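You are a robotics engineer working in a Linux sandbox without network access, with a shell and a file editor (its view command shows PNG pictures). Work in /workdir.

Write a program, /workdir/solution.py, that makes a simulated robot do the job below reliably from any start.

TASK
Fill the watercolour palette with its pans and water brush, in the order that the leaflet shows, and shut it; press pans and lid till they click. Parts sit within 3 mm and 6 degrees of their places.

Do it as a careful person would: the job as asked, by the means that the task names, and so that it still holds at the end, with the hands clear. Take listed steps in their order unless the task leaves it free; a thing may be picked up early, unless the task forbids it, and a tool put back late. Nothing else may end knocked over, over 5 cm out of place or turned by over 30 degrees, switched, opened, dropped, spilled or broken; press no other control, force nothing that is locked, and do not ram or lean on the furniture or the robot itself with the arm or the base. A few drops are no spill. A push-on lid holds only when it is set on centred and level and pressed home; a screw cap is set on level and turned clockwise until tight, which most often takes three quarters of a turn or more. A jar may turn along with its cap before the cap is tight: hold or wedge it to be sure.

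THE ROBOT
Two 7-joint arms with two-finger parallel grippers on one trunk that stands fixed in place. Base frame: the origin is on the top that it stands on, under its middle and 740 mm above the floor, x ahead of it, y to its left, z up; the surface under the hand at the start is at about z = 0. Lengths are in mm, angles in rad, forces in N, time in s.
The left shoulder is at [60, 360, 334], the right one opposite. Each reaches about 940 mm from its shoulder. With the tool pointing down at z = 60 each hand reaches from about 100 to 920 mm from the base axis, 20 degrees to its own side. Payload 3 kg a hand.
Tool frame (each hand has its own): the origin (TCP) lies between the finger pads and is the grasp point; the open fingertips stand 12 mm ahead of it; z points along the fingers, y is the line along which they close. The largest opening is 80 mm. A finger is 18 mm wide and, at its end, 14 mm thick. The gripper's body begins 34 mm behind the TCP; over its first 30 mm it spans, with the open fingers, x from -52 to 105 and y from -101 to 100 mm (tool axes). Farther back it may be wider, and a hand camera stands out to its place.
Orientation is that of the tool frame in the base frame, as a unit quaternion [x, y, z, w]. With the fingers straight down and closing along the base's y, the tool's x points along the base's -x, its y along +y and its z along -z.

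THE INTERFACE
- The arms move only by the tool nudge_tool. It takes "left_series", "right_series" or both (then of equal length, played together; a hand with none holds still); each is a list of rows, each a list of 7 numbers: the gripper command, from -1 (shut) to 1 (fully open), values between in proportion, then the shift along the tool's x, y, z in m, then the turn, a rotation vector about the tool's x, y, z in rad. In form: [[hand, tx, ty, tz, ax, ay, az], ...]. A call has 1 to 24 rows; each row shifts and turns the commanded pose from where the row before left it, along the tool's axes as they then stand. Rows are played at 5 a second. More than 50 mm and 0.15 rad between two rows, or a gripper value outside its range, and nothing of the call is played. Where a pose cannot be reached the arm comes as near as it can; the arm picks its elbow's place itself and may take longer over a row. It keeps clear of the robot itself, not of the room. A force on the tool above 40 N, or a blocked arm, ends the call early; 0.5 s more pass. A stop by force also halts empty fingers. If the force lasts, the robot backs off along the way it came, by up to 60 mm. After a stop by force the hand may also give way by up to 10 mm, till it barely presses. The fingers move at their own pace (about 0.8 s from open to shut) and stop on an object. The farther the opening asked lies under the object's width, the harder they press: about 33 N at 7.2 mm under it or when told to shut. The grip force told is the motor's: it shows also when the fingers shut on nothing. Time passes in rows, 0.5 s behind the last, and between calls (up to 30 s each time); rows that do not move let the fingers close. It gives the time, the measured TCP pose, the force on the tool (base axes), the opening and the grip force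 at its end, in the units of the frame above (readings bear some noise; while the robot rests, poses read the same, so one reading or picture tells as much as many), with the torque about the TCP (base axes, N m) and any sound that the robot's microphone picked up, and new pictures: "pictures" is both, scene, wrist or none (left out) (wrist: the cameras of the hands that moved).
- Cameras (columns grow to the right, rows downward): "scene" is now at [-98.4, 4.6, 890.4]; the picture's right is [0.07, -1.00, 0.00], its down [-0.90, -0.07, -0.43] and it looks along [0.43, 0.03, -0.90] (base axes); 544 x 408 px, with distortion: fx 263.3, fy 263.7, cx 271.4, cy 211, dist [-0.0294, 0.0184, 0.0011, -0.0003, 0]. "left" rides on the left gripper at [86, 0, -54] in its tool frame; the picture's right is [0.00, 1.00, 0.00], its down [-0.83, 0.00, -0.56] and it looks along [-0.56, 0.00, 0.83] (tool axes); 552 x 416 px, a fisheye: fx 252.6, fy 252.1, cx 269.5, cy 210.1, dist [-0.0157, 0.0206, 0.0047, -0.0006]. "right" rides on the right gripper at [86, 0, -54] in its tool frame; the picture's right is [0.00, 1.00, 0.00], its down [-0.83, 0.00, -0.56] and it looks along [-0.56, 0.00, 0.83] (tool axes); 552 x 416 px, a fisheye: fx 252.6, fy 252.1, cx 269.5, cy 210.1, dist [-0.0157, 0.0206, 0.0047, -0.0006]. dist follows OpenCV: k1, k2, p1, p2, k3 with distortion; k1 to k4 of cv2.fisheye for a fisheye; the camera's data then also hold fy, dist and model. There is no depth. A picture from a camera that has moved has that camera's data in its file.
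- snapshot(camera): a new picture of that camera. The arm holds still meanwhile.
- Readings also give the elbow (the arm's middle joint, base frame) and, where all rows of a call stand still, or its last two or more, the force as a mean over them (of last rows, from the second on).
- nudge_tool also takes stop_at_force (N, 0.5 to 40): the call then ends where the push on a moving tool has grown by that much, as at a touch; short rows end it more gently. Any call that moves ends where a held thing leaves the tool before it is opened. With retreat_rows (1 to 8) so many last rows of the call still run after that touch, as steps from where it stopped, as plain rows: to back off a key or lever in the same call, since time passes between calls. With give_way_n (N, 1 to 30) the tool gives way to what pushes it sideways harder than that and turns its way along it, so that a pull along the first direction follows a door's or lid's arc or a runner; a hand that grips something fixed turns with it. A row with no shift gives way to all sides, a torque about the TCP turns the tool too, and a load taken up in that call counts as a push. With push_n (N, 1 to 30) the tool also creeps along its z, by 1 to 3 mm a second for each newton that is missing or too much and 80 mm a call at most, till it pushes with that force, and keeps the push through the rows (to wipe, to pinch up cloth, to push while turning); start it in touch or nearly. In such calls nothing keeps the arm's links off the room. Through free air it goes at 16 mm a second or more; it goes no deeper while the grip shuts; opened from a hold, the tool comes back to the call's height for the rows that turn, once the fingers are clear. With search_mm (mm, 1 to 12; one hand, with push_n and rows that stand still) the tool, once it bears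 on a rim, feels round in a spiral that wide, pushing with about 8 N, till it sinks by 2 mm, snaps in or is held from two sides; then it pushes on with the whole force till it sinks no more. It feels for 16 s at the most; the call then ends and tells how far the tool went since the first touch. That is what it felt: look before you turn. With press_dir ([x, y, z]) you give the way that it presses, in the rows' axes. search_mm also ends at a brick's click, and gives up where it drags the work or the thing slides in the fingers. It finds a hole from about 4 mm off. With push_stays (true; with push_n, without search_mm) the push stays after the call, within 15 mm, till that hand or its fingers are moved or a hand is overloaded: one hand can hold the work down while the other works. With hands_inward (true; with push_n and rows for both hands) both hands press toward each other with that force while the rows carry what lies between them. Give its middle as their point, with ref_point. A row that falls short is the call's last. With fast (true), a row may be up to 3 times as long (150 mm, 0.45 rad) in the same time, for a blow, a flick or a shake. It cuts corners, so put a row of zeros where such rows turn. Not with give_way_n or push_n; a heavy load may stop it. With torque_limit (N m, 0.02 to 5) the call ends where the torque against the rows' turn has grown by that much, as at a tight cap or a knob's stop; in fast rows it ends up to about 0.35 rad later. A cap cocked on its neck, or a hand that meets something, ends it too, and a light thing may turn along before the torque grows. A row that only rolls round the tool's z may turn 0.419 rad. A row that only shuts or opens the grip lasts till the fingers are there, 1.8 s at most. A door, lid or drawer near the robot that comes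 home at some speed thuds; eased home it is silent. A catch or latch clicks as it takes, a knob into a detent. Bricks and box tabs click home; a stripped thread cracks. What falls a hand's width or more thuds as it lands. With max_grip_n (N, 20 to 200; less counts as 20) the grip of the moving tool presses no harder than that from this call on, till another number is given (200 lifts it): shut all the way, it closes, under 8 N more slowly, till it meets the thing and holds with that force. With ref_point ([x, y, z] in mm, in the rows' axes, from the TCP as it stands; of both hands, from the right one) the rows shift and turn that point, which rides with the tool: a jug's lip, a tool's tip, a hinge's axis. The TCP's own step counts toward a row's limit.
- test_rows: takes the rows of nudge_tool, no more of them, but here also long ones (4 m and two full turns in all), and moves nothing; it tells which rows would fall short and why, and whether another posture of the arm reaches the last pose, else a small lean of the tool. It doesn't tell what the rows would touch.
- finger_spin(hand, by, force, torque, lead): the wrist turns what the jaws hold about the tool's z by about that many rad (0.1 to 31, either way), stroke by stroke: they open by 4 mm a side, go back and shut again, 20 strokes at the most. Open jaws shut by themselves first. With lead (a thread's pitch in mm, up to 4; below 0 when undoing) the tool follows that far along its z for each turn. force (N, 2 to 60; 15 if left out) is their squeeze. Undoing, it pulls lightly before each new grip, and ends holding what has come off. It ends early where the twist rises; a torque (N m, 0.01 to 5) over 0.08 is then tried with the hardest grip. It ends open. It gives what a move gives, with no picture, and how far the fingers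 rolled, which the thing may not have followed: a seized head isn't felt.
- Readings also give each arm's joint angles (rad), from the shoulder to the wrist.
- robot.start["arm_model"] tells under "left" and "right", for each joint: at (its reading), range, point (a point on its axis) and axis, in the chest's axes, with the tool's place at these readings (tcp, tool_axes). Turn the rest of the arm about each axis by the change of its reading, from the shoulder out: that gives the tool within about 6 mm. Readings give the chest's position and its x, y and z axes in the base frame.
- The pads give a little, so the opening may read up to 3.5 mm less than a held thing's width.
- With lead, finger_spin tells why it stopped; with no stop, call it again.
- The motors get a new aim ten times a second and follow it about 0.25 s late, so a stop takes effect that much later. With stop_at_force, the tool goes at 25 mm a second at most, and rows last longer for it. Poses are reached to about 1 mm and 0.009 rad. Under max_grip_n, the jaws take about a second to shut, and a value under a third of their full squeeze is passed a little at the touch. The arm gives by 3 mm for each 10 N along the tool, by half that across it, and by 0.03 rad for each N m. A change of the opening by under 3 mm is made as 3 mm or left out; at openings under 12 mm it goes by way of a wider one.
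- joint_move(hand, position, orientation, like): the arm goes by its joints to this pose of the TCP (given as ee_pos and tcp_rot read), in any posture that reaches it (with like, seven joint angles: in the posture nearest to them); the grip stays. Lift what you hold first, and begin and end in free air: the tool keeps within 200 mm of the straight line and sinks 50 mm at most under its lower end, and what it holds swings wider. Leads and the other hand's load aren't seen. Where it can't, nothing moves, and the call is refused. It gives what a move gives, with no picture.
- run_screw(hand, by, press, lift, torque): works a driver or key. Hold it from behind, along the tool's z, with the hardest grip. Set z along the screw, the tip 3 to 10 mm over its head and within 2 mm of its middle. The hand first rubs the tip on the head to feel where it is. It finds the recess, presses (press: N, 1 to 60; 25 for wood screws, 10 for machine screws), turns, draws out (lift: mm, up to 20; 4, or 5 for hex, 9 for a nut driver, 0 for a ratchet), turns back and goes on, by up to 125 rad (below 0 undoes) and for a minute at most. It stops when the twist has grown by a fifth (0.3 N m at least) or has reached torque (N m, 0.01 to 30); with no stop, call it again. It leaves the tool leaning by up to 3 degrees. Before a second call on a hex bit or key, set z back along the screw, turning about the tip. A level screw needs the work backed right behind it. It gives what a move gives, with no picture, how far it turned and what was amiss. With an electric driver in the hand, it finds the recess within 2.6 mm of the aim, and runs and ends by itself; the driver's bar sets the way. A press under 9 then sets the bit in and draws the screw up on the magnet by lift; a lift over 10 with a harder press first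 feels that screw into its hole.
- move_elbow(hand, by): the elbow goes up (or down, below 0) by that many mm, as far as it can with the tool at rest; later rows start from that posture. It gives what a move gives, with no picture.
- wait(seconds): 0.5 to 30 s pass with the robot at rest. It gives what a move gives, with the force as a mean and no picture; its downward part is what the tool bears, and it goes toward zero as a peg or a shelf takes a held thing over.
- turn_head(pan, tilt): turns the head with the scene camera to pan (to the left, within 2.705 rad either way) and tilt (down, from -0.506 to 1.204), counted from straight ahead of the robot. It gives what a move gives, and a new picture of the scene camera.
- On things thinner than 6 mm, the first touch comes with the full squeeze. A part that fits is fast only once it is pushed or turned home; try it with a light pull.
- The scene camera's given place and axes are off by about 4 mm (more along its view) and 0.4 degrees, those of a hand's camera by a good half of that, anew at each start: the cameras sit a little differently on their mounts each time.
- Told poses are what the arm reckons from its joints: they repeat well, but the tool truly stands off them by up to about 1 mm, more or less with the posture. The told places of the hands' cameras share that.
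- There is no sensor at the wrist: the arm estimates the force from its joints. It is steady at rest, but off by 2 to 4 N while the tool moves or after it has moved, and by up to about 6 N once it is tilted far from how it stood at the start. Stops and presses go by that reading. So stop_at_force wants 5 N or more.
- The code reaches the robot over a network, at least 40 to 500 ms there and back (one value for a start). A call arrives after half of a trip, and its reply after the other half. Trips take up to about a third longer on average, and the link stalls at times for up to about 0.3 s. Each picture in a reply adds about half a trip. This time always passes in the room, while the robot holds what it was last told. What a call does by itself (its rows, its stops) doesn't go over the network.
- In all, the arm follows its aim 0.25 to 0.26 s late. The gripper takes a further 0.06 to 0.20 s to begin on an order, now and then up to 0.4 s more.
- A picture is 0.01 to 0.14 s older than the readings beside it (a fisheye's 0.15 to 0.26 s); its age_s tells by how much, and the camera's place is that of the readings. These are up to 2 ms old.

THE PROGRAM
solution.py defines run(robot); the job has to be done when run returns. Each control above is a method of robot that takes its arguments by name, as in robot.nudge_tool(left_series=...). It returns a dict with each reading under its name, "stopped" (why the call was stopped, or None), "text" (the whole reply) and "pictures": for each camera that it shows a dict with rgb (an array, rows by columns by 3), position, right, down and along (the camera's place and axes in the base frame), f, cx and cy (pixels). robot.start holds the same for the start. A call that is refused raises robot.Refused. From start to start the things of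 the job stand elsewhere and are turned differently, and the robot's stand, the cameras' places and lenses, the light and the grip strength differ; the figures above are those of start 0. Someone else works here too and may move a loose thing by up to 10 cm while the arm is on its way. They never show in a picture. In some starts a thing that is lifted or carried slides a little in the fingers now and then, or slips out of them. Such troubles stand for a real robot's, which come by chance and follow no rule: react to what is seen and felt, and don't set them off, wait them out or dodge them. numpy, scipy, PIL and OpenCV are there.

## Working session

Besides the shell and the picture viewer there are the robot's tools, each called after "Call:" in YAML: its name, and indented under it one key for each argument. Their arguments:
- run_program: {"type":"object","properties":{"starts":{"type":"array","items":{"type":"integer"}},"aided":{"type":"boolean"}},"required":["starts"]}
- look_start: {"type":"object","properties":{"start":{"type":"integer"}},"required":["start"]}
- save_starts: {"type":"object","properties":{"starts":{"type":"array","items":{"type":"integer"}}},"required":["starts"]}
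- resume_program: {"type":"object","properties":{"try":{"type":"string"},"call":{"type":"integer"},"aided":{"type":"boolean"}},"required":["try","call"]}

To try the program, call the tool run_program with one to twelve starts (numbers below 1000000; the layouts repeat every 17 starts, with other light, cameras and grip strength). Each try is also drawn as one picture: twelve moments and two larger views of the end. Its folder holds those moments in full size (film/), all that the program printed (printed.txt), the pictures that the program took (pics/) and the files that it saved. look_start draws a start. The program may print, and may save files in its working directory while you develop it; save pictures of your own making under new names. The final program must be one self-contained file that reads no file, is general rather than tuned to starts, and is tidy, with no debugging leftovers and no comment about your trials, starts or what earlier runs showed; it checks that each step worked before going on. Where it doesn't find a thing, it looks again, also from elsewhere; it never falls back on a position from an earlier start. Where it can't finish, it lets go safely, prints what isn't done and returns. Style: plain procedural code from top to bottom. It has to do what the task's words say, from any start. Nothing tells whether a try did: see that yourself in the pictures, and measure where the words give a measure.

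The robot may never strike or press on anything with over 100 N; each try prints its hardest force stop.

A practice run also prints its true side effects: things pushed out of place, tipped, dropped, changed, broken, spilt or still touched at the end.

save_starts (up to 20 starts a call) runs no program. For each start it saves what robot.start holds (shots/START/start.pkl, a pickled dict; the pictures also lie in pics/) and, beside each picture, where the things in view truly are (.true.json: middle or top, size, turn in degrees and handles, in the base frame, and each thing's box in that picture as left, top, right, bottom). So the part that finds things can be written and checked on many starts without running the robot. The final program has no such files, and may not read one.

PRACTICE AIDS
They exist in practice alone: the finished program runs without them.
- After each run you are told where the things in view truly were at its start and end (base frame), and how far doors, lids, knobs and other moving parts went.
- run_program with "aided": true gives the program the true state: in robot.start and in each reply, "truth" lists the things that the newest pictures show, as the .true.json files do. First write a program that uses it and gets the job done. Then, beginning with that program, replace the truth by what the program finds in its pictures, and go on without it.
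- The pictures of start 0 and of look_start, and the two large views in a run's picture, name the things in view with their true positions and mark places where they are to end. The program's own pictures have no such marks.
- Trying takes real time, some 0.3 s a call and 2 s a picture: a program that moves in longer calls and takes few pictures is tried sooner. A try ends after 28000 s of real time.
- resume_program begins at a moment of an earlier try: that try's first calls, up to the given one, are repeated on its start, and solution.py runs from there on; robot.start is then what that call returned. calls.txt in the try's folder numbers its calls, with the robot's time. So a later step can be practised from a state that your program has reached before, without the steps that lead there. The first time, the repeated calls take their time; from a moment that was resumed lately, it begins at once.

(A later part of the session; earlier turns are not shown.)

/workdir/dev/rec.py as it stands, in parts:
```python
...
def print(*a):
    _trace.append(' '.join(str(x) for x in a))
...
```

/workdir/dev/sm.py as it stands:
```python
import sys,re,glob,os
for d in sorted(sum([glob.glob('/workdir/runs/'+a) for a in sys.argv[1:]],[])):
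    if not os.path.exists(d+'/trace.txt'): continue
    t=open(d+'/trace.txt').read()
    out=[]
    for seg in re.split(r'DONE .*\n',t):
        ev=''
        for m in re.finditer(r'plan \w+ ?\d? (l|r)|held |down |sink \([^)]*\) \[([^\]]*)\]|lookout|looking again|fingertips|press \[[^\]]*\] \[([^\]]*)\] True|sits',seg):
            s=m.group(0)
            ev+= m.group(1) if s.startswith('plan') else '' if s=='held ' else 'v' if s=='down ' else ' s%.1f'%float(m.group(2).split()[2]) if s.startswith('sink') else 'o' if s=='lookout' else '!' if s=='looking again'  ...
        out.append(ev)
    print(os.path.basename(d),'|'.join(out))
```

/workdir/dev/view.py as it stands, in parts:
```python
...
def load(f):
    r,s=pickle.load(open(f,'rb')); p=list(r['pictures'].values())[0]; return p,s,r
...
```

Call:
run_program:
  starts: [221,224,225,226,227,229,231,232,233,234,235,236]
  aided: true

```text
start 221: the program ran to its end; ended at 477 s after 394 calls; force stops 0; side effects: none; picture: runs/035_start221/film.png
truly, at the start (base frame, mm): water brush middle [436.0, 140.0, 24.0], turned -180.0 degrees; watercolour pan middle [235.0, -87.0, 12.0], turned 156.0 degrees; watercolour pan middle [228.0, 308.0, 12.0], turned 96.0 degrees; watercolour pan middle [244.0, -33.0, 12.0], turned -159.0 degrees; watercolour pan middle [396.0, 329.0, 12.0], turned -135.0 degrees; watercolour pan middle [355.0, -3.0, 12.0], turned -105.0 degrees; watercolour pan middle [446.0, 296.0, 12.0], turned 103.0 degrees; watercolour pan middle [436.0, 247.0, 12.0], turned -98.0 degrees; palette lid middle [360.0, 140.0, 16.0], turned -90.0 degrees; pocket palette leaflet middle [613.0, 56.0, 133.0], turned -91.0 degrees; small board middle [340.0, 140.0, 12.0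], turned -90.0 degrees; watercolour palette middle [260.0, 140.0, 11.0], turned -90.0 degrees
truly, at the end (base frame, mm): water brush middle [244.0, 141.0, 18.0], turned -180.0 degrees; watercolour pan middle [268.0, 214.0, 18.0], turned 90.0 degrees; watercolour pan middle [268.0, 189.0, 18.0], turned 90.0 degrees; watercolour pan middle [268.0, 164.0, 18.0], turned -90.0 degrees; watercolour pan middle [268.0, 139.0, 18.0], turned 91.0 degrees; watercolour pan middle [268.0, 114.0, 18.0], turned -90.0 degrees; watercolour pan middle [268.0, 89.0, 18.0], turned 90.0 degrees; watercolour pan middle [268.0, 64.0, 18.0], turned -90.0 degrees; palette lid middle [260.0, 139.0, 19.0], turned -90.0 degrees; watercolour palette middle [260.0, 139.0, 11.0], turned -90.0 degrees; small board middle [340.0, 141.0, 12.0], turned -90.0 degrees; pocket palette leaflet middle [613.0, 56.0, 133.0], turned -91.0 degrees; yellow t-shirt middle [310.0, -298.0, 18.0], its own corners (two of the hem, then the upper outer ends) [[355.0, -234.0, 1.0], [324.0, -173.0, 2.0], [250.0, -244.0, 44.0], [391.0, -228.0, 16.0]], the middle of its top edge [319.0, -383.0, 34.0], 29% lying open
The palette is filled and shut.

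start 224: the program ran to its end; ended at 643 s after 495 calls; force stops 0; side effects: none; picture: runs/035_start224/film.png
truly, at the start (base frame, mm): water brush middle [436.0, 190.0, 24.0], turned -180.0 degrees; watercolour pan middle [460.0, 25.0, 12.0], turned -108.0 degrees; watercolour pan middle [318.0, 49.0, 12.0], turned -74.0 degrees; watercolour pan middle [321.0, -52.0, 9.0], turned -6.0 degrees; watercolour pan middle [253.0, 429.0, 10.0], turned -74.0 degrees; watercolour pan middle [264.0, 0.0, 12.0], turned 58.0 degrees; watercolour pan middle [237.0, 349.0, 12.0], turned 24.0 degrees; watercolour pan middle [369.0, 379.0, 12.0], turned 41.0 degrees; palette lid middle [360.0, 190.0, 16.0], turned -90.0 degrees; pocket palette leaflet middle [619.0, 188.0, 133.0], turned -88.0 degrees; small board middle [340.0, 190.0, 12.0], turned -90.0 degrees; watercolour palette middle [260.0, 190.0, 11.0], turned -90.0 degrees; yellow t-shirt middle [310.0, -248.0, 18.0], its own corners (two of the hem, then the upper outer ends) [[355.0, -184.0, 1.0], [324.0, -123.0, 2.0], [250.0, -194.0, 44.0], [391.0, -178.0, 16.0]], the middle of its top edge [319.0, -333.0, 34.0], 29% lying open
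truly, at the end (base frame, mm): water brush middle [242.0, 190.0, 18.0], turned -180.0 degrees; watercolour pan middle [267.0, 263.0, 18.0], turned -90.0 degrees; watercolour pan middle [267.0, 238.0, 18.0], turned -90.0 degrees; watercolour pan middle [267.0, 213.0, 18.0], turned -90.0 degrees; watercolour pan middle [267.0, 188.0, 18.0], turned 90.0 degrees; watercolour pan middle [267.0, 163.0, 18.0], turned 90.0 degrees; watercolour pan middle [267.0, 138.0, 18.0], turned -90.0 degrees; watercolour pan middle [267.0, 113.0, 18.0], turned -90.0 degrees; palette lid middle [259.0, 188.0, 19.0], turned -90.0 degrees; watercolour palette middle [259.0, 188.0, 11.0], turned -90.0 degrees; small board middle [340.0, 191.0, 12.0], turned -90.0 degrees; pocket palette leaflet middle [619.0, 188.0, 133.0], turned -88.0 degrees; yellow t-shirt middle [310.0, -248.0, 18.0], its own corners (two of the hem, then the upper outer ends) [[355.0, -184.0, 1.0], [324.0, -123.0, 1.0], [250.0, -194.0, 44.0], [391.0, -178.0, 16.0]], the middle of its top edge [319.0, -333.0, 34.0], 29% lying open
The palette is filled and shut.

start 225: the program ran to its end; ended at 549 s after 457 calls; force stops 0; side effects: none; picture: runs/035_start225/film.png
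truly, at the start (base frame, mm): water brush middle [436.0, 190.0, 24.0], turned -180.0 degrees; watercolour pan middle [412.0, -50.0, 10.0], turned 28.0 degrees; watercolour pan middle [261.0, 56.0, 12.0], turned 62.0 degrees; watercolour pan middle [420.0, 32.0, 12.0], turned 114.0 degrees; watercolour pan middle [398.0, 360.0, 12.0], turned 168.0 degrees; watercolour pan middle [226.0, -1.0, 12.0], turned -1.0 degrees; watercolour pan middle [404.0, 419.0, 12.0], turned 57.0 degrees; watercolour pan middle [476.0, 98.0, 10.0], turned 125.0 degrees; palette lid middle [360.0, 190.0, 16.0], turned -90.0 degrees; pocket palette leaflet middle [612.0, 109.0, 133.0], turned -92.0 degrees; small board middle [340.0, 190.0, 12.0], turned -90.0 degrees; watercolour palette middle [260.0, 190.0, 11.0], turned -90.0 degrees; yellow t-shirt middle [310.0, -248.0, 18.0], its own corners (two of the hem, then the upper outer ends) [[355.0, -184.0, 1.0], [324.0, -124.0, 2.0], [250.0, -194.0, 44.0], [391.0, -178.0, 16.0]], the middle of its top edge [318.0, -333.0, 34.0], 29% lying open
truly, at the end (base frame, mm): water brush middle [242.0, 190.0, 18.0], turned 180.0 degrees; watercolour pan middle [267.0, 264.0, 18.0], turned 90.0 degrees; watercolour pan middle [267.0, 239.0, 18.0], turned 90.0 degrees; watercolour pan middle [267.0, 214.0, 18.0], turned 89.0 degrees; watercolour pan middle [267.0, 189.0, 18.0], turned 90.0 degrees; watercolour pan middle [267.0, 164.0, 18.0], turned -90.0 degrees; watercolour pan middle [267.0, 139.0, 18.0], turned -90.0 degrees; watercolour pan middle [267.0, 114.0, 18.0], turned 90.0 degrees; palette lid middle [259.0, 189.0, 19.0], turned -90.0 degrees; watercolour palette middle [259.0, 189.0, 11.0], turned -90.0 degrees; small board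 middle [340.0, 190.0, 12.0], turned -90.0 degrees; pocket palette leaflet middle [612.0, 109.0, 133.0], turned -92.0 degrees; yellow t-shirt middle [310.0, -248.0, 18.0], its own corners (two of the hem, then the upper outer ends) [[355.0, -184.0, 1.0], [324.0, -124.0, 1.0], [250.0, -194.0, 44.0], [391.0, -178.0, 16.0]], the middle of its top edge [318.0, -333.0, 34.0], 29% lying open
pan 1: it slipped out of the fingers; looking again
brush: it slipped out of the fingers; looking again
The palette is filled and shut.

start 226: the program ran to its end; ended at 858 s after 563 calls; force stops 0; side effects: none; picture: runs/035_start226/film.png
truly, at the start (base frame, mm): water brush middle [436.0, 390.0, 24.0], turned -180.0 degrees; watercolour pan middle [206.0, 193.0, 10.0], turned 67.0 degrees; watercolour pan middle [203.0, 552.0, 9.0], turned 22.0 degrees; watercolour pan middle [287.0, 213.0, 12.0], turned 153.0 degrees; watercolour pan middle [449.0, 511.0, 12.0], turned 148.0 degrees; watercolour pan middle [439.0, 212.0, 12.0], turned 83.0 degrees; watercolour pan middle [462.0, 572.0, 12.0], turned -15.0 degrees; watercolour pan middle [415.0, 562.0, 12.0], turned -131.0 degrees; palette lid middle [360.0, 390.0, 16.0], turned -90.0 degrees; small board middle [340.0, 390.0, 12.0], turned -90.0 degrees; watercolour palette middle [260.0, 390.0, 11.0], turned -90.0 degrees; pocket palette leaflet middle [600.0, 311.0, 133.0], turned -93.0 degrees; yellow t-shirt middle [310.0, -48.0, 18.0], its own corners (two of the hem, then the upper outer ends) [[355.0, 16.0, 1.0], [324.0, 77.0, 2.0], [250.0, 6.0, 44.0], [391.0, 22.0, 16.0]], the middle of its top edge [319.0, -133.0, 34.0], 29% lying open
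truly, at the end (base frame, mm): water brush middle [241.0, 396.0, 18.0], turned -180.0 degrees; watercolour pan middle [267.0, 470.0, 18.0], turned -90.0 degrees; watercolour pan middle [267.0, 445.0, 18.0], turned 89.0 degrees; watercolour pan middle [267.0, 420.0, 18.0], turned -90.0 degrees; watercolour pan middle [267.0, 395.0, 18.0], turned 90.0 degrees; watercolour pan middle [267.0, 370.0, 18.0], turned 90.0 degrees; watercolour pan middle [267.0, 345.0, 18.0], turned -90.0 degrees; watercolour pan middle [267.0, 320.0, 18.0], turned 90.0 degrees; palette lid middle [259.0, 395.0, 19.0], turned -90.0 degrees; watercolour palette middle [259.0, 395.0, 11.0], turned -90.0 degrees; small board middle [340.0, 391.0, 12.0], turned -90.0 degrees; pocket palette leaflet middle [600.0, 311.0, 133.0], turned -93.0 degrees; yellow t-shirt middle [310.0, -48.0, 18.0], its own corners (two of the hem, then the upper outer ends) [[355.0, 16.0, 1.0], [324.0, 77.0, 2.0], [250.0, 6.0, 44.0], [391.0, 22.0, 16.0]], the middle of its top edge [319.0, -133.0, 34.0], 29% lying open
pan 2: it slipped out of the fingers; looking again
The palette is filled and shut.

start 227: the program ran to its end; ended at 691 s after 585 calls; force stops 0; side effects: none; picture: runs/035_start227/film.png
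truly, at the start (base frame, mm): water brush middle [436.0, 190.0, 24.0], turned -180.0 degrees; watercolour pan middle [223.0, 53.0, 12.0], turned -100.0 degrees; watercolour pan middle [457.0, 374.0, 12.0], turned -65.0 degrees; watercolour pan middle [298.0, -49.0, 9.0], turned -102.0 degrees; watercolour pan middle [294.0, 404.0, 12.0], turned 100.0 degrees; watercolour pan middle [389.0, 339.0, 12.0], turned 156.0 degrees; watercolour pan middle [454.0, 316.0, 12.0], turned -127.0 degrees; watercolour pan middle [199.0, 376.0, 10.0], turned 174.0 degrees; palette lid middle [360.0, 190.0, 16.0], turned -90.0 degrees; pocket palette leaflet middle [610.0, 152.0, 133.0], turned -86.0 degrees; small board middle [340.0, 190.0, 12.0], turned -90.0 degrees; watercolour palette middle [260.0, 190.0, 11.0], turned -90.0 degrees
truly, at the end (base frame, mm): water brush middle [242.0, 191.0, 18.0], turned -180.0 degrees; watercolour pan middle [267.0, 265.0, 18.0], turned -90.0 degrees; watercolour pan middle [267.0, 240.0, 18.0], turned -89.0 degrees; watercolour pan middle [267.0, 215.0, 18.0], turned -90.0 degrees; watercolour pan middle [268.0, 190.0, 18.0], turned 90.0 degrees; watercolour pan middle [268.0, 165.0, 18.0], turned 90.0 degrees; watercolour pan middle [268.0, 140.0, 18.0], turned 90.0 degrees; watercolour pan middle [268.0, 115.0, 18.0], turned 90.0 degrees; palette lid middle [260.0, 190.0, 19.0], turned -90.0 degrees; watercolour palette middle [260.0, 190.0, 11.0], turned -90.0 degrees; small board middle [340.0, 191.0, 12.0], turned -90.0 degrees; pocket palette leaflet middle [610.0, 152.0, 133.0], turned -86.0 degrees; yellow t-shirt middle [310.0, -248.0, 18.0], its own corners (two of the hem, then the upper outer ends) [[355.0, -184.0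, 1.0], [324.0, -124.0, 2.0], [250.0, -194.0, 44.0], [391.0, -178.0, 16.0]], the middle of its top edge [318.0, -333.0, 34.0], 29% lying open
The palette is filled and shut.

start 229: the program ran to its end; ended at 399 s after 412 calls; force stops 0; side effects: none; picture: runs/035_start229/film.png
truly, at the start (base frame, mm): water brush middle [386.0, 140.0, 24.0], turned -180.0 degrees; watercolour pan middle [188.0, -47.0, 12.0], turned 27.0 degrees; watercolour pan middle [327.0, 13.0, 12.0], turned 180.0 degrees; watercolour pan middle [238.0, 303.0, 12.0], turned 11.0 degrees; watercolour pan middle [296.0, 295.0, 12.0], turned -23.0 degrees; watercolour pan middle [381.0, -17.0, 12.0], turned 56.0 degrees; watercolour pan middle [203.0, 265.0, 12.0], turned -175.0 degrees; watercolour pan middle [402.0, 288.0, 12.0], turned 111.0 degrees; palette lid middle [310.0, 140.0, 16.0], turned -90.0 degrees; pocket palette leaflet middle [582.0, 82.0, 133.0], turned -90.0 degrees; small board middle [290.0, 140.0, 12.0], turned -90.0 degrees
truly, at the end (base frame, mm): water brush middle [192.0, 140.0, 18.0], turned -180.0 degrees; watercolour pan middle [216.0, 214.0, 18.0], turned 90.0 degrees; watercolour pan middle [216.0, 189.0, 18.0], turned 90.0 degrees; watercolour pan middle [216.0, 164.0, 18.0], turned 91.0 degrees; watercolour pan middle [216.0, 139.0, 18.0], turned 91.0 degrees; watercolour pan middle [217.0, 114.0, 18.0], turned 90.0 degrees; watercolour pan middle [217.0, 89.0, 18.0], turned -90.0 degrees; watercolour pan middle [217.0, 64.0, 18.0], turned 91.0 degrees; palette lid middle [208.0, 139.0, 19.0], turned -90.0 degrees; watercolour palette middle [208.0, 139.0, 11.0], turned -90.0 degrees; small board middle [290.0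, 140.0, 12.0], turned -90.0 degrees; pocket palette leaflet middle [582.0, 82.0, 133.0], turned -90.0 degrees; yellow t-shirt middle [260.0, -298.0, 18.0], its own corners (two of the hem, then the upper outer ends) [[305.0, -234.0, 1.0], [274.0, -174.0, 2.0], [200.0, -244.0, 44.0], [341.0, -228.0, 16.0]], the middle of its top edge [269.0, -383.0, 34.0], 29% lying open
The palette is filled and shut.

start 231: the program ran to its end; ended at 695 s after 568 calls; force stops 0; side effects: none; picture: runs/035_start231/film.png
truly, at the start (base frame, mm): water brush middle [436.0, 390.0, 24.0], turned -180.0 degrees; watercolour pan middle [439.0, 190.0, 12.0], turned 55.0 degrees; watercolour pan middle [472.0, 400.0, 10.0], turned 4.0 degrees; watercolour pan middle [455.0, 275.0, 12.0], turned -80.0 degrees; watercolour pan middle [476.0, 513.0, 9.0], turned 101.0 degrees; watercolour pan middle [203.0, 523.0, 9.0], turned -162.0 degrees; watercolour pan middle [223.0, 576.0, 12.0], turned -29.0 degrees; watercolour pan middle [442.0, 589.0, 12.0], turned 29.0 degrees; palette lid middle [360.0, 390.0, 16.0], turned -90.0 degrees; small board middle [340.0, 390.0, 12.0], turned -90.0 degrees; watercolour palette middle [260.0, 390.0, 11.0], turned -90.0 degrees; pocket palette leaflet middle [614.0, 348.0, 133.0], turned -88.0 degrees; yellow t-shirt middle [310.0, -48.0, 18.0], its own corners (two of the hem, then the upper outer ends) [[355.0, 16.0, 1.0], [324.0, 77.0, 2.0], [250.0, 6.0, 44.0], [391.0, 22.0, 16.0]], the middle of its top edge [319.0, -133.0, 34.0], 29% lying open
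truly, at the end (base frame, mm): water brush middle [243.0, 392.0, 18.0], turned -180.0 degrees; watercolour pan middle [267.0, 468.0, 18.0], turned -90.0 degrees; watercolour pan middle [267.0, 443.0, 18.0], turned -90.0 degrees; watercolour pan middle [267.0, 418.0, 18.0], turned -90.0 degrees; watercolour pan middle [267.0, 393.0, 18.0], turned -90.0 degrees; watercolour pan middle [267.0, 368.0, 18.0], turned 90.0 degrees; watercolour pan middle [267.0, 343.0, 18.0], turned -90.0 degrees; watercolour pan middle [267.0, 318.0, 18.0], turned -90.0 degrees; palette lid middle [259.0, 393.0, 20.0], turned -90.0 degrees; watercolour palette middle [259.0, 393.0, 11.0], turned -90.0 degrees; small board middle [340.0, 390.0, 12.0], turned -90.0 degrees; pocket palette leaflet middle [614.0, 348.0, 133.0], turned -88.0 degrees
pan 4: there is no way to take pan 4; looking again
lid: there is no way to take lid; looking again
The palette is filled and shut.

start 232: the program ran to its end; ended at 786 s after 621 calls; force stops 0; side effects: none; picture: runs/035_start232/film.png
truly, at the start (base frame, mm): water brush middle [436.0, 390.0, 24.0], turned -180.0 degrees; watercolour pan middle [219.0, 176.0, 12.0], turned -105.0 degrees; watercolour pan middle [475.0, 415.0, 10.0], turned -161.0 degrees; watercolour pan middle [441.0, 198.0, 12.0], turned -82.0 degrees; watercolour pan middle [363.0, 578.0, 12.0], turned 36.0 degrees; watercolour pan middle [390.0, 268.0, 12.0], turned -101.0 degrees; watercolour pan middle [220.0, 597.0, 12.0], turned 52.0 degrees; watercolour pan middle [307.0, 590.0, 12.0], turned -46.0 degrees; palette lid middle [360.0, 390.0, 16.0], turned -90.0 degrees; yellow t-shirt middle [310.0, -48.0, 18.0], its own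 corners (two of the hem, then the upper outer ends) [[355.0, 16.0, 1.0], [324.0, 76.0, 2.0], [250.0, 6.0, 44.0], [391.0, 22.0, 16.0]], the middle of its top edge [318.0, -133.0, 34.0], 29% lying open; pocket palette leaflet middle [619.0, 364.0, 133.0], turned -92.0 degrees; small board middle [340.0, 390.0, 12.0], turned -90.0 degrees; watercolour palette middle [260.0, 390.0, 11.0], turned -90.0 degrees
truly, at the end (base frame, mm): water brush middle [241.0, 397.0, 18.0], turned 180.0 degrees; watercolour pan middle [266.0, 472.0, 18.0], turned 90.0 degrees; watercolour pan middle [265.0, 447.0, 18.0], turned 90.0 degrees; watercolour pan middle [265.0, 422.0, 18.0], turned 89.0 degrees; watercolour pan middle [265.0, 397.0, 18.0], turned -90.0 degrees; watercolour pan middle [265.0, 372.0, 18.0], turned -91.0 degrees; watercolour pan middle [265.0, 347.0, 18.0], turned -90.0 degrees; watercolour pan middle [265.0, 322.0, 18.0], turned -90.0 degrees; palette lid middle [257.0, 397.0, 19.0], turned -90.0 degrees; watercolour palette middle [257.0, 397.0, 11.0], turned -90.0 degrees; small board middle [340.0, 391.0, 12.0], turned -90.0 degrees; pocket palette leaflet middle [619.0, 364.0, 133.0], turned -92.0 degrees
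lid: the arm fell short; looking again
The palette is filled and shut.

start 233: the program ran to its end; ended at 579 s after 424 calls; force stops 0; side effects: none; picture: runs/035_start233/film.png
truly, at the start (base frame, mm): water brush middle [436.0, 190.0, 24.0], turned -180.0 degrees; watercolour pan middle [321.0, 21.0, 12.0], turned -32.0 degrees; watercolour pan middle [426.0, 329.0, 12.0], turned -131.0 degrees; watercolour pan middle [373.0, 40.0, 12.0], turned -96.0 degrees; watercolour pan middle [308.0, 423.0, 11.0], turned -164.0 degrees; watercolour pan middle [382.0, 337.0, 12.0], turned 178.0 degrees; watercolour pan middle [269.0, 347.0, 12.0], turned 81.0 degrees; watercolour pan middle [242.0, 419.0, 12.0], turned -35.0 degrees; palette lid middle [360.0, 190.0, 16.0], turned -90.0 degrees; pocket palette leaflet middle [620.0, 108.0, 133.0], turned -92.0 degrees; small board middle [340.0, 190.0, 12.0], turned -90.0 degrees; watercolour palette middle [260.0, 190.0, 11.0], turned -90.0 degrees
truly, at the end (base frame, mm): water brush middle [242.0, 192.0, 18.0], turned 0.0 degrees; watercolour pan middle [267.0, 265.0, 18.0], turned -90.0 degrees; watercolour pan middle [267.0, 240.0, 18.0], turned 90.0 degrees; watercolour pan middle [267.0, 215.0, 18.0], turned -90.0 degrees; watercolour pan middle [267.0, 190.0, 18.0], turned 90.0 degrees; watercolour pan middle [267.0, 165.0, 18.0], turned 90.0 degrees; watercolour pan middle [267.0, 140.0, 18.0], turned -90.0 degrees; watercolour pan middle [267.0, 115.0, 18.0], turned 89.0 degrees; palette lid middle [259.0, 190.0, 19.0], turned -90.0 degrees; watercolour palette middle [259.0, 190.0, 11.0], turned -90.0 degrees; small board middle [340.0, 191.0, 12.0], turned -90.0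 degrees; pocket palette leaflet middle [620.0, 108.0, 133.0], turned -92.0 degrees; yellow t-shirt middle [310.0, -248.0, 18.0], its own corners (two of the hem, then the upper outer ends) [[355.0, -184.0, 1.0], [324.0, -123.0, 2.0], [250.0, -194.0, 44.0], [391.0, -178.0, 16.0]], the middle of its top edge [319.0, -333.0, 34.0], 29% lying open
The palette is filled and shut.

start 234: the program ran to its end; ended at 371 s after 371 calls; force stops 0; side effects: none; picture: runs/035_start234/film.png
truly, at the start (base frame, mm): water brush middle [386.0, 140.0, 24.0], turned -180.0 degrees; watercolour pan middle [207.0, -22.0, 12.0], turned 83.0 degrees; watercolour pan middle [426.0, 270.0, 6.0], turned -3.0 degrees; watercolour pan middle [234.0, -79.0, 12.0], turned 101.0 degrees; watercolour pan middle [327.0, 257.0, 12.0], turned 90.0 degrees; watercolour pan middle [318.0, -64.0, 12.0], turned 95.0 degrees; watercolour pan middle [333.0, 306.0, 12.0], turned 77.0 degrees; watercolour pan middle [155.0, 161.0, 6.0], turned -179.0 degrees; palette lid middle [310.0, 140.0, 16.0], turned -90.0 degrees; pocket palette leaflet middle [558.0, 104.0, 133.0], turned -88.0 degrees; small board middle [290.0, 140.0, 12.0], turned -90.0 degrees; watercolour palette middle [210.0, 140.0, 11.0], turned -90.0 degrees
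truly, at the end (base frame, mm): water brush middle [193.0, 140.0, 18.0], turned 180.0 degrees; watercolour pan middle [218.0, 214.0, 18.0], turned 90.0 degrees; watercolour pan middle [217.0, 189.0, 18.0], turned 90.0 degrees; watercolour pan middle [217.0, 164.0, 18.0], turned 90.0 degrees; watercolour pan middle [217.0, 139.0, 18.0], turned 90.0 degrees; watercolour pan middle [217.0, 114.0, 18.0], turned 90.0 degrees; watercolour pan middle [217.0, 89.0, 18.0], turned -90.0 degrees; watercolour pan middle [217.0, 64.0, 18.0], turned -90.0 degrees; palette lid middle [209.0, 139.0, 19.0], turned -90.0 degrees; watercolour palette middle [209.0, 139.0, 11.0], turned -90.0 degrees; small board middle [290.0, 140.0, 12.0], turned -90.0 degrees; pocket palette leaflet middle [558.0, 104.0, 133.0], turned -88.0 degrees; yellow t-shirt middle [260.0, -298.0, 18.0], its own corners (two of the hem, then the upper outer ends) [[305.0, -234.0, 1.0], [274.0, -174.0, 2.0], [200.0, -244.0, 44.0], [341.0, -228.0, 16.0]], the middle of its top edge [268.0, -383.0, 34.0], 29% lying open
The palette is filled and shut.

start 235: the program ran to its end; ended at 1210 s after 911 calls; force stops 0; side effects: none; picture: runs/035_start235/film.png
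truly, at the start (base frame, mm): water brush middle [436.0, 390.0, 24.0], turned -180.0 degrees; watercolour pan middle [400.0, 219.0, 12.0], turned 107.0 degrees; watercolour pan middle [325.0, 528.0, 12.0], turned -175.0 degrees; watercolour pan middle [397.0, 553.0, 12.0], turned -61.0 degrees; watercolour pan middle [227.0, 592.0, 12.0], turned 21.0 degrees; watercolour pan middle [310.0, 172.0, 12.0], turned 25.0 degrees; watercolour pan middle [253.0, 257.0, 12.0], turned -42.0 degrees; watercolour pan middle [477.0, 376.0, 9.0], turned -61.0 degrees; palette lid middle [360.0, 390.0, 16.0], turned -90.0 degrees; pocket palette leaflet middle [621.0, 417.0, 133.0], turned -88.0 degrees; small board middle [340.0, 390.0, 12.0], turned -90.0 degrees; watercolour palette middle [260.0, 390.0, 11.0], turned -90.0 degrees; yellow t-shirt middle [310.0, -48.0, 18.0], its own corners (two of the hem, then the upper outer ends) [[355.0, 16.0, 1.0], [324.0, 76.0, 2.0], [250.0, 6.0, 44.0], [391.0, 22.0, 16.0]], the middle of its top edge [318.0, -133.0, 34.0], 29% lying open
truly, at the end (base frame, mm): water brush middle [241.0, 393.0, 18.0], turned -180.0 degrees; watercolour pan middle [265.0, 469.0, 18.0], turned -90.0 degrees; watercolour pan middle [265.0, 444.0, 18.0], turned -89.0 degrees; watercolour pan middle [265.0, 419.0, 18.0], turned 90.0 degrees; watercolour pan middle [266.0, 394.0, 18.0], turned -90.0 degrees; watercolour pan middle [266.0, 369.0, 18.0], turned 90.0 degrees; watercolour pan middle [266.0, 344.0, 18.0], turned -89.0 degrees; watercolour pan middle [266.0, 319.0, 18.0], turned 91.0 degrees; palette lid middle [257.0, 394.0, 20.0], turned -90.0 degrees; watercolour palette middle [258.0, 394.0, 11.0], turned -90.0 degrees; small board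 middle [340.0, 390.0, 12.0], turned -90.0 degrees; pocket palette leaflet middle [621.0, 417.0, 133.0], turned -88.0 degrees
lid: the arm fell short; looking again
lid: the arm fell short; looking again
lid: the arm fell short; looking again
Stopped: lid could not be brought home
Not done: lid

start 236: the program ran to its end; ended at 564 s after 487 calls; force stops 0; side effects: none; picture: runs/035_start236/film.png
truly, at the start (base frame, mm): water brush middle [436.0, 190.0, 24.0], turned -180.0 degrees; watercolour pan middle [283.0, 57.0, 12.0], turned 113.0 degrees; watercolour pan middle [386.0, 372.0, 12.0], turned -78.0 degrees; watercolour pan middle [295.0, -51.0, 9.0], turned -132.0 degrees; watercolour pan middle [445.0, 309.0, 12.0], turned -107.0 degrees; watercolour pan middle [476.0, 45.0, 9.0], turned -97.0 degrees; watercolour pan middle [283.0, 336.0, 12.0], turned 99.0 degrees; watercolour pan middle [445.0, 363.0, 12.0], turned -73.0 degrees; palette lid middle [360.0, 190.0, 16.0], turned -90.0 degrees; pocket palette leaflet middle [604.0, 219.0, 133.0], turned -90.0 degrees; small board middle [340.0, 190.0, 12.0], turned -90.0 degrees; watercolour palette middle [260.0, 190.0, 11.0], turned -90.0 degrees
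truly, at the end (base frame, mm): water brush middle [242.0, 190.0, 18.0], turned 180.0 degrees; watercolour pan middle [267.0, 264.0, 18.0], turned 90.0 degrees; watercolour pan middle [267.0, 239.0, 18.0], turned -90.0 degrees; watercolour pan middle [267.0, 214.0, 18.0], turned -91.0 degrees; watercolour pan middle [267.0, 189.0, 18.0], turned -90.0 degrees; watercolour pan middle [267.0, 164.0, 18.0], turned -90.0 degrees; watercolour pan middle [266.0, 139.0, 18.0], turned 90.0 degrees; watercolour pan middle [266.0, 114.0, 18.0], turned -90.0 degrees; palette lid middle [259.0, 189.0, 19.0], turned -90.0 degrees; watercolour palette middle [259.0, 189.0, 11.0], turned -90.0 degrees; small board middle [340.0, 191.0, 12.0], turned -90.0 degrees; pocket palette leaflet middle [604.0, 219.0, 133.0], turned -90.0 degrees; yellow t-shirt middle [310.0, -248.0, 18.0], its own corners (two of the hem, then the upper outer ends) [[355.0, -184.0, 1.0], [324.0, -123.0, 2.0], [250.0, -194.0, 44.0], [391.0, -178.0, 16.0]], the middle of its top edge [319.0, -333.0, 34.0], 29% lying open
The palette is filled and shut.
```

```bash
cd /workdir/dev; python sm.py '035*'
```

```text
035_start221 r s1.4 c16|rvr s1.6 c15|r s1.6 c18|r s2.0 c14|r s1.3 c15|r s1.4 c20|r s1.3 c13|r|r c12|
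035_start224 rvr s2.0 c19|r s1.5 c15|rvr s1.6 c14|rll s3.9 s4.2 s2.8|r s1.3 c14|rvr s1.5 c14|r s1.4 c16|r|r c14|
035_start225 rv!r s1.2 c15|r s1.6 c23|r s1.5 c15|r s1.5 c16|r s1.4 c15|r s1.7 c14|rvr s0.8 c15|r!r|r c7|
035_start226 rvl s2.6 c17|lllvl!l s1.3 c17|l s1.5 c21|lvr s1.8 c16|rvr s2.0 c16|lvr s1.3 c16|lvr s2.1 c16|r|r c10|
035_start227 oooooooooooor s1.7 c18|lvr s1.6 c18r|rvr s1.6 c19|rvr s1.2 c18|r s1.3 c15|r s1.0 c15|roorvrvr s1.2 c19|r|r c10|
035_start229 r s1.4 c17|rvr s1.6 c15|r s1.0 c10|r s1.5 c13|r s1.1 c14|rvr s1.2 c14|r s1.1 c14|r|r c6|
035_start231 ol s0.6|llvl s1.8 c13|lvl s1.5 c14|!lvr s1.4 c21|lvr s1.2 c16|lvr s0.9 c15|lvr s1.4 c18|r|r!|
035_start232 ol s1.5 c26|lvl s1.4 c16|rvl s1.5 c20|lvr s1.6 c20|r s1.3 c17|lvr s0.7 c16|lvr s1.7 c20|r|r!Frvr c13|
035_start233 r s1.7 c18|r s1.5 c18|r s1.5 c17|lvr s1.0 c17|r s0.6 c16|r s0.8F c18|r s0.6 c18|r|r c10|
035_start234 r s1.7 c17|r s1.2 c15|r s1.2 c19|r s0.9 c14|r s1.1 c16|r s1.4 c22|r s1.5 c15|r|r c9|
035_start235 l s2.3|lvl s1.6 c13|l s1.6 c20|lvr s1.6 c14|r s2.4 c12|r s1.5 c13|rllvr s0.2 c15|r|r!rrvr!!!!!!!!!!!!!!!!!!!!
035_start236 r s1.5 c15|rvr s0.7 c16|rvr s0.8 c19|rvr s1.2 c15|rvr s0.6 c16|r s1.5 c15|lvr s1.1 c13|r|r c11|
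```

```bash
cd /workdir/dev; cat > hooks.py <<'E'
import re,sys
t=open(f'/workdir/runs/{sys.argv[1]}/trace.txt').read()
t=t[t.index('DONE brush'):]
t=re.sub(r' +(hook|press|fingertips|sits)',r'\n\1',t); t=re.sub(r' +',' ',t)
print('\n'.join(l[:170] for l in t.split('\n') if l.strip())[:int(sys.argv[2])])
E
python hooks.py 035_start231 3500; python hooks.py 035_start235 6500; python - <<'E'
import pickle,re
for run in ('035_start231','035_start235','035_start232'):
    log=pickle.load(open(f'/workdir/runs/{run}/rec.pkl','rb'))
    print(run,[(i,re.findall('heard[^\n]*',r['text'])[0][7:]) for i,(n,kw,r) in enumerate(log) if isinstance(r,dict) and 'heard' in r.get('text','')])
    print([(i,r['text'][:230]) for i,(n,kw,r) in enumerate(log) if isinstance(r,dict) and n=='nudge_tool' and 'out of reach' in r.get('text','')][:3])
E
```

```text
DONE brush 614.9
plan lid right 2.95 [358.11 416.39 27.65 0.26 -0. 1.57] 80 [260.77 417.9 31.78 0.26 0. 1.58] [pic 77 call 502] refit palette 0.82 False (260.6 390.2 10.5 | 0.2 -0.2 yaw 0
 [pic 78 call 506] refit lid 0.9 False (359.8 389.9 14.6 | -0.1 -0.0 yaw -0.2)
 [pic 79 call 509] refit lid 0.76 False (359.9 389.7 15.0 | -0.2 -0.1 yaw -0.2)
 held lid 59.6 True (-0.0 28.4 13.0 | -165.0 0.0 yaw 90.0)
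 [pic 80 call 514] grip lid 0.64 72 (-0.3 0.0 0.3 | -0.0 0.0 yaw -0.4)
 [pic 81 call 518] grip lid 0.84 94 (0.0 0.0 0.0 | -0.0 -0.0 yaw 0.0)
 [pic 82 call 521] grip lid 0.78 87 (0.0 -0.0 0.0 | 0.0 -0.0 yaw -0.0)
hook [ 7.64 -6.46 17.62 0.05 0.11 -0.01] [ 0.008 0.16 -0.522 -0.013 -0. 0.007] [ 1.5 -0.4 1.7]
hook [ 7.64 -6.46 17.62 0.05 0.11 -0.01] [-0.192 -0.14 0.178 0.003 -0.002 -0.003] [ 0.7 -1.1 0.5]
hook [ 7.67 -6.43 7.62 0.05 0.11 -0.01] [-0.218 0.123 0.278 0.002 -0.001 -0.002] [ 0.6 -0.7 1.5]
hook [ 7.65 -1.23 7.64 0.05 0.11 -0.01] [ 0.694 -0.577 -0.142 -0.002 0.004 0.006] [ 0.8 -3.6 0. ]
hook [ 7.36 0.41 3.17 0. 0.11 -0.01] [ 0.387 -0.808 -0.275 -0.001 -0.004 -0. ] [ 0.8 -5.8 0.4]
hook [ 2.96 0.2 3.16 0. 0.11 -0.01] [ 0.587 0.502 0.638 0.004 -0.001 0.001] [ 3. -3.4 -0.9]
hook [0. 0. 0. 0. 0. 0.] [ 0.447 0.797 1.3 0.006 0.01 -0.002] [ 4.2 -2.1 0.3]
press [258.8, 421.2, 33.4] [ 3.7 -1.1 1.5] False
press [258.7, 421.2, 33.3] [ 3.5 -2. 2.5] False
press [258.6, 421.3, 32.9] [ 2.8 -2.3 4.6] False
press [258.6, 421.5, 32.6] [ 2.4 -2.7 5.6] False
press [258.5, 421.6, 32.4] [ 1.7 -4.4 8.2] False
press [258.5, 421.6, 32.4] [ 1.8 -4.3 8. ] False
press [258.5, 421.7, 32.4] [ 1.6 -4.1 8.1] False
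press [258.5, 421.7, 32.4] [ 1.6 -4. 8.1] False
 [pic 83 call 549] refit lid 0.63 True (254.7 365.0 26.9 | -0.3 -32.6 yaw 0.3)
lid: there is no way to take lid; looking again
 [pic 84 call 558] [pic 85 call 562] refit palette 0.28 False None
 refit lid 0 True (257.2 391.6 18.9 | 0.2 -1.8 yaw 0.4)
 [pic 86 call 567] refit lid 0.66 False (258.4 391.6 19.5 | -0.1 -0.0 yaw 0.3)
sits lid (-0.2 -1.4 1.0 | -0.3 0.2 yaw 0.1)
DONE lid 693.3
The palette is filled and shut.
DONE brush 487.4
plan lid right 2.92 [359. 416.62 28.34 0.26 -0.01 1.57] 80 [260.44 417.63 32.49 0.26 0. 1.57] [pic 66 call 419] refit palette 0.84 False (259.7 390.0 10.8 | 0.4 0.0 yaw -
 [pic 67 call 423] refit lid 0.9 False (360.1 390.6 15.0 | -0.0 -0.0 yaw -0.2)
 [pic 68 call 426] refit lid 0.72 False (360.0 390.7 15.0 | -0.1 0.0 yaw -0.2)
 held lid 59.6 True (-0.0 28.0 13.5 | -164.9 0.0 yaw 90.0)
 [pic 69 call 431] grip lid 0.62 70 (-0.2 0.0 0.6 | 0.0 0.0 yaw -0.4)
lid: it slipped out of the fingers; looking again
 [pic 70 call 442] [pic 71 call 446] refit palette 0.25 False None
 refit lid 0 True (259.7 392.2 24.4 | 0.2 -0.2 yaw 1.9)
plan lid right 5.01 [259.13 407.18 35.43 0. -0. 4.75] 80 None
 [pic 72 call 452] refit lid 0.94 False (259.6 393.2 25.3 | -0.2 0.0 yaw 1.8)
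plan lid right 4.69 [259.65 393.22 36.33 -0. 0. 1.6 ] 80 None
 [pic 73 call 459] refit lid 0.92 False (260.3 393.0 25.4 | 0.1 -0.0 yaw 1.8)
 refit lid 0.88 False (259.9 393.1 25.5 | -0.1 0.0 yaw 1.9)
 [pic 74 call 462] refit lid 0.9 False (260.1 393.0 25.5 | 0.1 0.1 yaw 1.8)
 refit lid 0.89 False (259.9 393.0 25.6 | -0.0 0.0 yaw 1.9)
 held lid 59.5 False (-0.0 -0.3 11.0 | 179.8 0.0 yaw 90.0)
down lid [359.12 327.96 28.38 0. -0. 1.57] [pic 75 call 473] refit lid 0.91 False (359.5 329.1 15.7 | 0.1 0.0 yaw -0.4)
plan lid right 1.66 [359.55 329.12 26.65 0. 0. 1.56] 80 [259.68 389.9 29.82 0.01 0. 1.57] [pic 76 call 479] refit palette 0.84 False (259.9 390.0 11.3 | 0.4 0.2 yaw -0.2)
 [pic 77 call 483] refit lid 0.97 False (359.5 329.3 15.3 | 0.1 -0.0 yaw -0.3)
 [pic 78 call 486] refit lid 0.93 False (359.5 329.3 15.3 | 0.0 -0.0 yaw -0.3)
 held lid 59.5 True (-0.0 -0.1 11.7 | 180.0 0.0 yaw 90.0)
 [pic 79 call 491] grip lid 0.81 123 (0.0 0.0 0.3 | -0.2 0.0 yaw -0.2)
 [pic 80 call 495] grip lid 0.89 134 (0.0 0.0 0.1 | 0.1 0.0 yaw -0.0)
 [pic 81 call 498] grip lid 0.87 131 (-0.1 0.1 -0.2 | -0.1 0.0 yaw 0.1)
hook [ 7.49 -6.46 16.29 0.05 0.11 0. ] [-0.474 -0.313 -0.929 -0.001 0.01 0.005] [-0.4 -1.9 -2.9]
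hook [ 7.49 -6.46 16.29 0.05 0.11 0. ] [ 0.926 0.187 0.471 0.007 -0.001 -0.005] [-1.5 -1.2 -2.9]
hook [ 7.46 -6.4 6.29 0.05 0.11 0. ] [-0.044 -0.179 -0.229 -0.004 -0.005 0.004] [-0.4 -0.2 -1.2]
hook [ 7.48 -1.2 6.32 0.05 0.11 0. ] [-0.26 -1.779 -0.464 -0.006 0.001 -0.003] [-1. -4.2 -1.6]
hook [7.24 0.36 3.14 0. 0.11 0. ] [ 0.075 0.57 0.212 0.002 0.001 -0.002] [-0.3 -3.9 -2.1]
hook [2.84 0.17 3.16 0. 0.11 0. ] [ 0.976 0.956 -0.4 0.001 -0.001 -0.002] [ 0.8 -3.6 -1.6]
hook [0. 0. 0. 0. 0. 0.] [0.017 1.026 1.556 0.006 0.019 0.004] [ 2.3 2. -1.7]
press [258.4, 392.5, 34.1] [ 2. 0.4 -2.1] False
press [257.6, 393.1, 32.6] [-3. 0.4 0.9] False
press [257.6, 392.6, 32.4] [-2.5 0.2 1.6] False
press [257.8, 392.4, 32.6] [-2.4 0. 1.9] False
press [257.8, 392.4, 32.6] [-2.3 0.1 1.8] False
press [257.8, 392.4, 32.6] [-2.1 0.2 1.7] False
press [257.8, 392.4, 32.6] [-2.1 0.1 1.7] False
press [257.8, 392.4, 32.6] [-2.3 0.3 1.8] False
 [pic 82 call 526] refit lid 0.73 False (256.8 392.9 19.4 | -0.1 0.0 yaw 0.1)
sits lid (-0.8 -0.1 0.1 | -0.4 -0.2 yaw 0.2)
lid: the arm fell short; looking again
 [pic 83 call 537] [pic 84 call 541] refit palette 0.33 False None
 refit lid 0 True (256.2 391.9 20.2 | 0.2 -0.1 yaw 0.0)
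 [pic 85 call 546] refit lid 0.79 False (256.9 393.6 19.7 | 0.0 -0.0 yaw 0.1)
sits lid (-0.7 0.6 0.4 | -0.4 -0.2 yaw 0.3)
lid: the arm fell short; looking again
 [pic 86 call 557] [pic 87 call 561] refit palette 0.35 False None
 refit lid 0 True (256.4 391.9 20.2 | 0.2 -0.0 yaw 0.1)
 [pic 88 call 566] refit lid 0.8 False (257.1 393.8 19.7 | -0.0 -0.0 yaw 0.0)
sits lid (-0.5 0.8 0.4 | -0.4 -0.2 yaw 0.2)
lid: the arm fell short; looking again
 [pic 89 call 577] [pic 90 call 581] refit palette 0.33 False None
 refit lid 0 True (256.3 392.2 19.9 | 0.2 -0.1 yaw 0.2)
 [pic 91 call 586] refit lid 0.77 False (257.1 393.9 19.8 | 0.0 0.0 yaw 0.0)
sits lid (-0.5 0.9 0.4 | -0.4 -0.2 yaw 0.2)
lid: the arm fell short; looking again
 [pic 92 call 597] [pic 93 call 601] refit palette 0.34 False None
 refit lid 0 True (256.3 392.2 20.2 | 0.0 -0.1 yaw 0.1)
 [pic 94 call 606] refit lid 0.8 False (257.0 394.6 19.6 | -0.0 0.0 yaw 0.0)
sits lid (-0.6 1.6 0.3 | -0.4 -0.2 yaw 0.2)
lid: the arm fell short; looking again
 [pic 95 call 617] [pic 96 call 621] refit palette 0.32 False None
 refit lid 0 True (256.4 392.0 20.0 | 0.1 -0.1 yaw 0.1)
 [pic 97 call 626] refit lid 0.79 False (257.2 393.1 19.8 | 0.1 0.0 yaw 0.1)
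sits lid (-0.4 0.1 0.5 | -0.3 -0.2 yaw 0.3)
lid: the arm fell short; looking again
 [pic 98 call 637] [pic 99 call 641] refit palette 0.34 False None
 refit lid 0 True (256.3 391.8 20.6 | 0.2 -0.1 yaw 0.1)
 [pic 100 call 646] refit lid 0.76 False (257.1 393.5 19.6 | -0.0 -0.0 yaw 0.0)
sits lid (-0.5 0.5 0.3 | -0.4 -0.2 yaw 0.2)
lid: the arm fell short; looking again
 [pic 101 call 657] [pic 102 call 661] refit palette 0.28 False None
 refit lid 0 True (256.5 392.3 20.1 | 0.0 -0.1 yaw 0.1)
 [pic 103 call 666] refit lid 0.75 False (257.0 393.5 19.7 | 0.0 0.0 yaw 0.0)
sits lid (-0.6 0.5 0.4 | -0.4 -0.2 yaw 0.2)
lid: the arm fell short; looking again
 [pic 104 call 677] [pic 105 call 681] refit palette 0.31 False None
 refit lid 0 True (256.5 392.7 20.3 | -0.4 -0.1 yaw -0.0)
 [pic 106 call 686] refit lid 0.76 False (257.3 394.3 19.6 | -0.0 0.0 yaw 0.1)
sits lid (-0.3 1.3 0.3 | -0.4 -0.2 yaw 0.3)
lid: the arm fell short; looking again
 [pic 107 call 697] [pic 108 call 701] refit palette 0.33 False None
 refit lid 0 True (256.3 391.9 20.2 | 0.0 -0.1 yaw 0.0)
 [pic 109 call 706] refit lid 0.77 False (257.1 392.1 19.6 | -0.0 0.0 yaw 0.0)
sits lid (-0.5 -0.9 0.3 | -0.4 -0.2 yaw 0.2)
lid: the arm fell short; looking again
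 [pic 110 call 717] [pic 111 call 721] refit palette 0.32 False None
 refit lid 0 True (256.6 392.2 20.0 | 0.1 -0.1 yaw 0.1)
 [pic 112 call 726] refit lid 0.84 False (257.3 394.2 19.7 | 0.0 -0.0 yaw 0.0)
sits lid (-0.3 1.2 0.3 | -0.4 -0.2 yaw 0.2)
lid: the arm fell short; looking again
 [pic 113 call 737] [pic 114 call 741] refit palette 0.31 False None
 refit lid 0 True (256.4 392.0 20.2 | 0.2 -0.1 yaw 0.0)
 [pic 115 call 746] refit lid 0.82 False (257.1 393.0 19.7 | -0.0 0.0 yaw 0.0)
sits lid (-0.5 0.0 0.4 | -0.4 -0.2 yaw 0.2)
lid: the arm fell short; looking again
 [pic 116 call 757] [pic 117 call 761] refit palette 0.33 False None
 refit lid 0 True (256.2 391.7 20.4 | 0.1 -0.1 yaw 0.1)
 [pic 118 call 766] refit lid 0.75 False (257.1 394.1 19.5 | -0.0 -0.0 yaw 0.0)
sits lid (-0.5 1.1 0.2 | -0.4 -0.2 yaw 0.2)
lid: the arm fell s
035_start231 [(62, 'snap'), (123, 'snap'), (178, 'snap'), (258, 'snap'), (326, 'snap'), (390, 'snap'), (455, 'snap'), (542, 'snap')]
[(541, 't: 654.3\nleft_ee_pos: [250.0, 720.2, 290.0]\nleft_tcp_rot: [0.002, 1.0, 0.0, 0.002]\nleft_force: [-0.4, -0.4, -0.6]\nleft_torque: [0.04, -0.02, 0.04]\nleft_gripper_width: 80.0\nleft_grasp_force: 0.1\nleft_joint angles: [-0.113, -0.621, ')]
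035_start235 [(55, 'snap'), (110, 'snap'), (148, 'snap'), (211, 'snap'), (254, 'snap'), (294, 'snap'), (372, 'snap')]
[(518, 't: 602.9\nleft_ee_pos: [250.1, 720.3, 289.8]\nleft_tcp_rot: [0.002, 1.0, 0.001, -0.001]\nleft_force: [1.0, -1.7, 1.0]\nleft_torque: [0.14, 0.21, 0.01]\nleft_gripper_width: 80.0\nleft_grasp_force: 0.0\nleft_joint angles: [-0.112, -0.618, '), (528, 't: 612.3\nleft_ee_pos: [250.2, 720.3, 289.8]\nleft_tcp_rot: [0.002, 1.0, 0.0, -0.001]\nleft_force: [0.9, -2.0, 1.1]\nleft_torque: [0.17, 0.16, -0.02]\nleft_gripper_width: 80.0\nleft_grasp_force: 0.1\nleft_joint angles: [-0.112, -0.618, -'), (548, 't: 640.6\nleft_ee_pos: [250.2, 720.3, 289.8]\nleft_tcp_rot: [0.002, 1.0, 0.0, -0.001]\nleft_force: [0.7, -2.1, 0.9]\nleft_torque: [0.15, 0.31, -0.02]\nleft_gripper_width: 80.0\nleft_grasp_force: 0.0\nleft_joint angles: [-0.113, -0.618, -')]
035_start232 [(71, 'snap'), (72, 'pop'), (73, 'snap'), (128, 'snap'), (191, 'snap'), (254, 'snap'), (296, 'snap'), (362, 'snap'), (427, 'snap'), (611, 'snap')]
[(515, 't: 661.0\nleft_ee_pos: [250.0, 720.0, 289.9]\nleft_tcp_rot: [0.0, 1.0, 0.0, 0.001]\nleft_force: [-0.3, 0.4, 0.8]\nleft_torque: [-0.09, -0.21, -0.02]\nleft_gripper_width: 79.9\nleft_grasp_force: 0.1\nleft_joint angles: [-0.113, -0.621, -0'), (525, 't: 674.4\nleft_ee_pos: [249.9, 720.1, 289.8]\nleft_tcp_rot: [0.0, 1.0, 0.0, 0.001]\nleft_force: [-0.4, 0.4, 0.7]\nleft_torque: [-0.07, -0.22, -0.02]\nleft_gripper_width: 79.9\nleft_grasp_force: 0.1\nleft_joint angles: [-0.113, -0.621, -0'), (546, 't: 706.6\nleft_ee_pos: [250.1, 719.9, 289.8]\nleft_tcp_rot: [0.0, 1.0, 0.0, 0.001]\nleft_force: [-0.6, 0.5, 1.5]\nleft_torque: [-0.07, -0.2, -0.02]\nleft_gripper_width: 79.9\nleft_grasp_force: 0.0\nleft_joint angles: [-0.113, -0.621, -0.')]
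```

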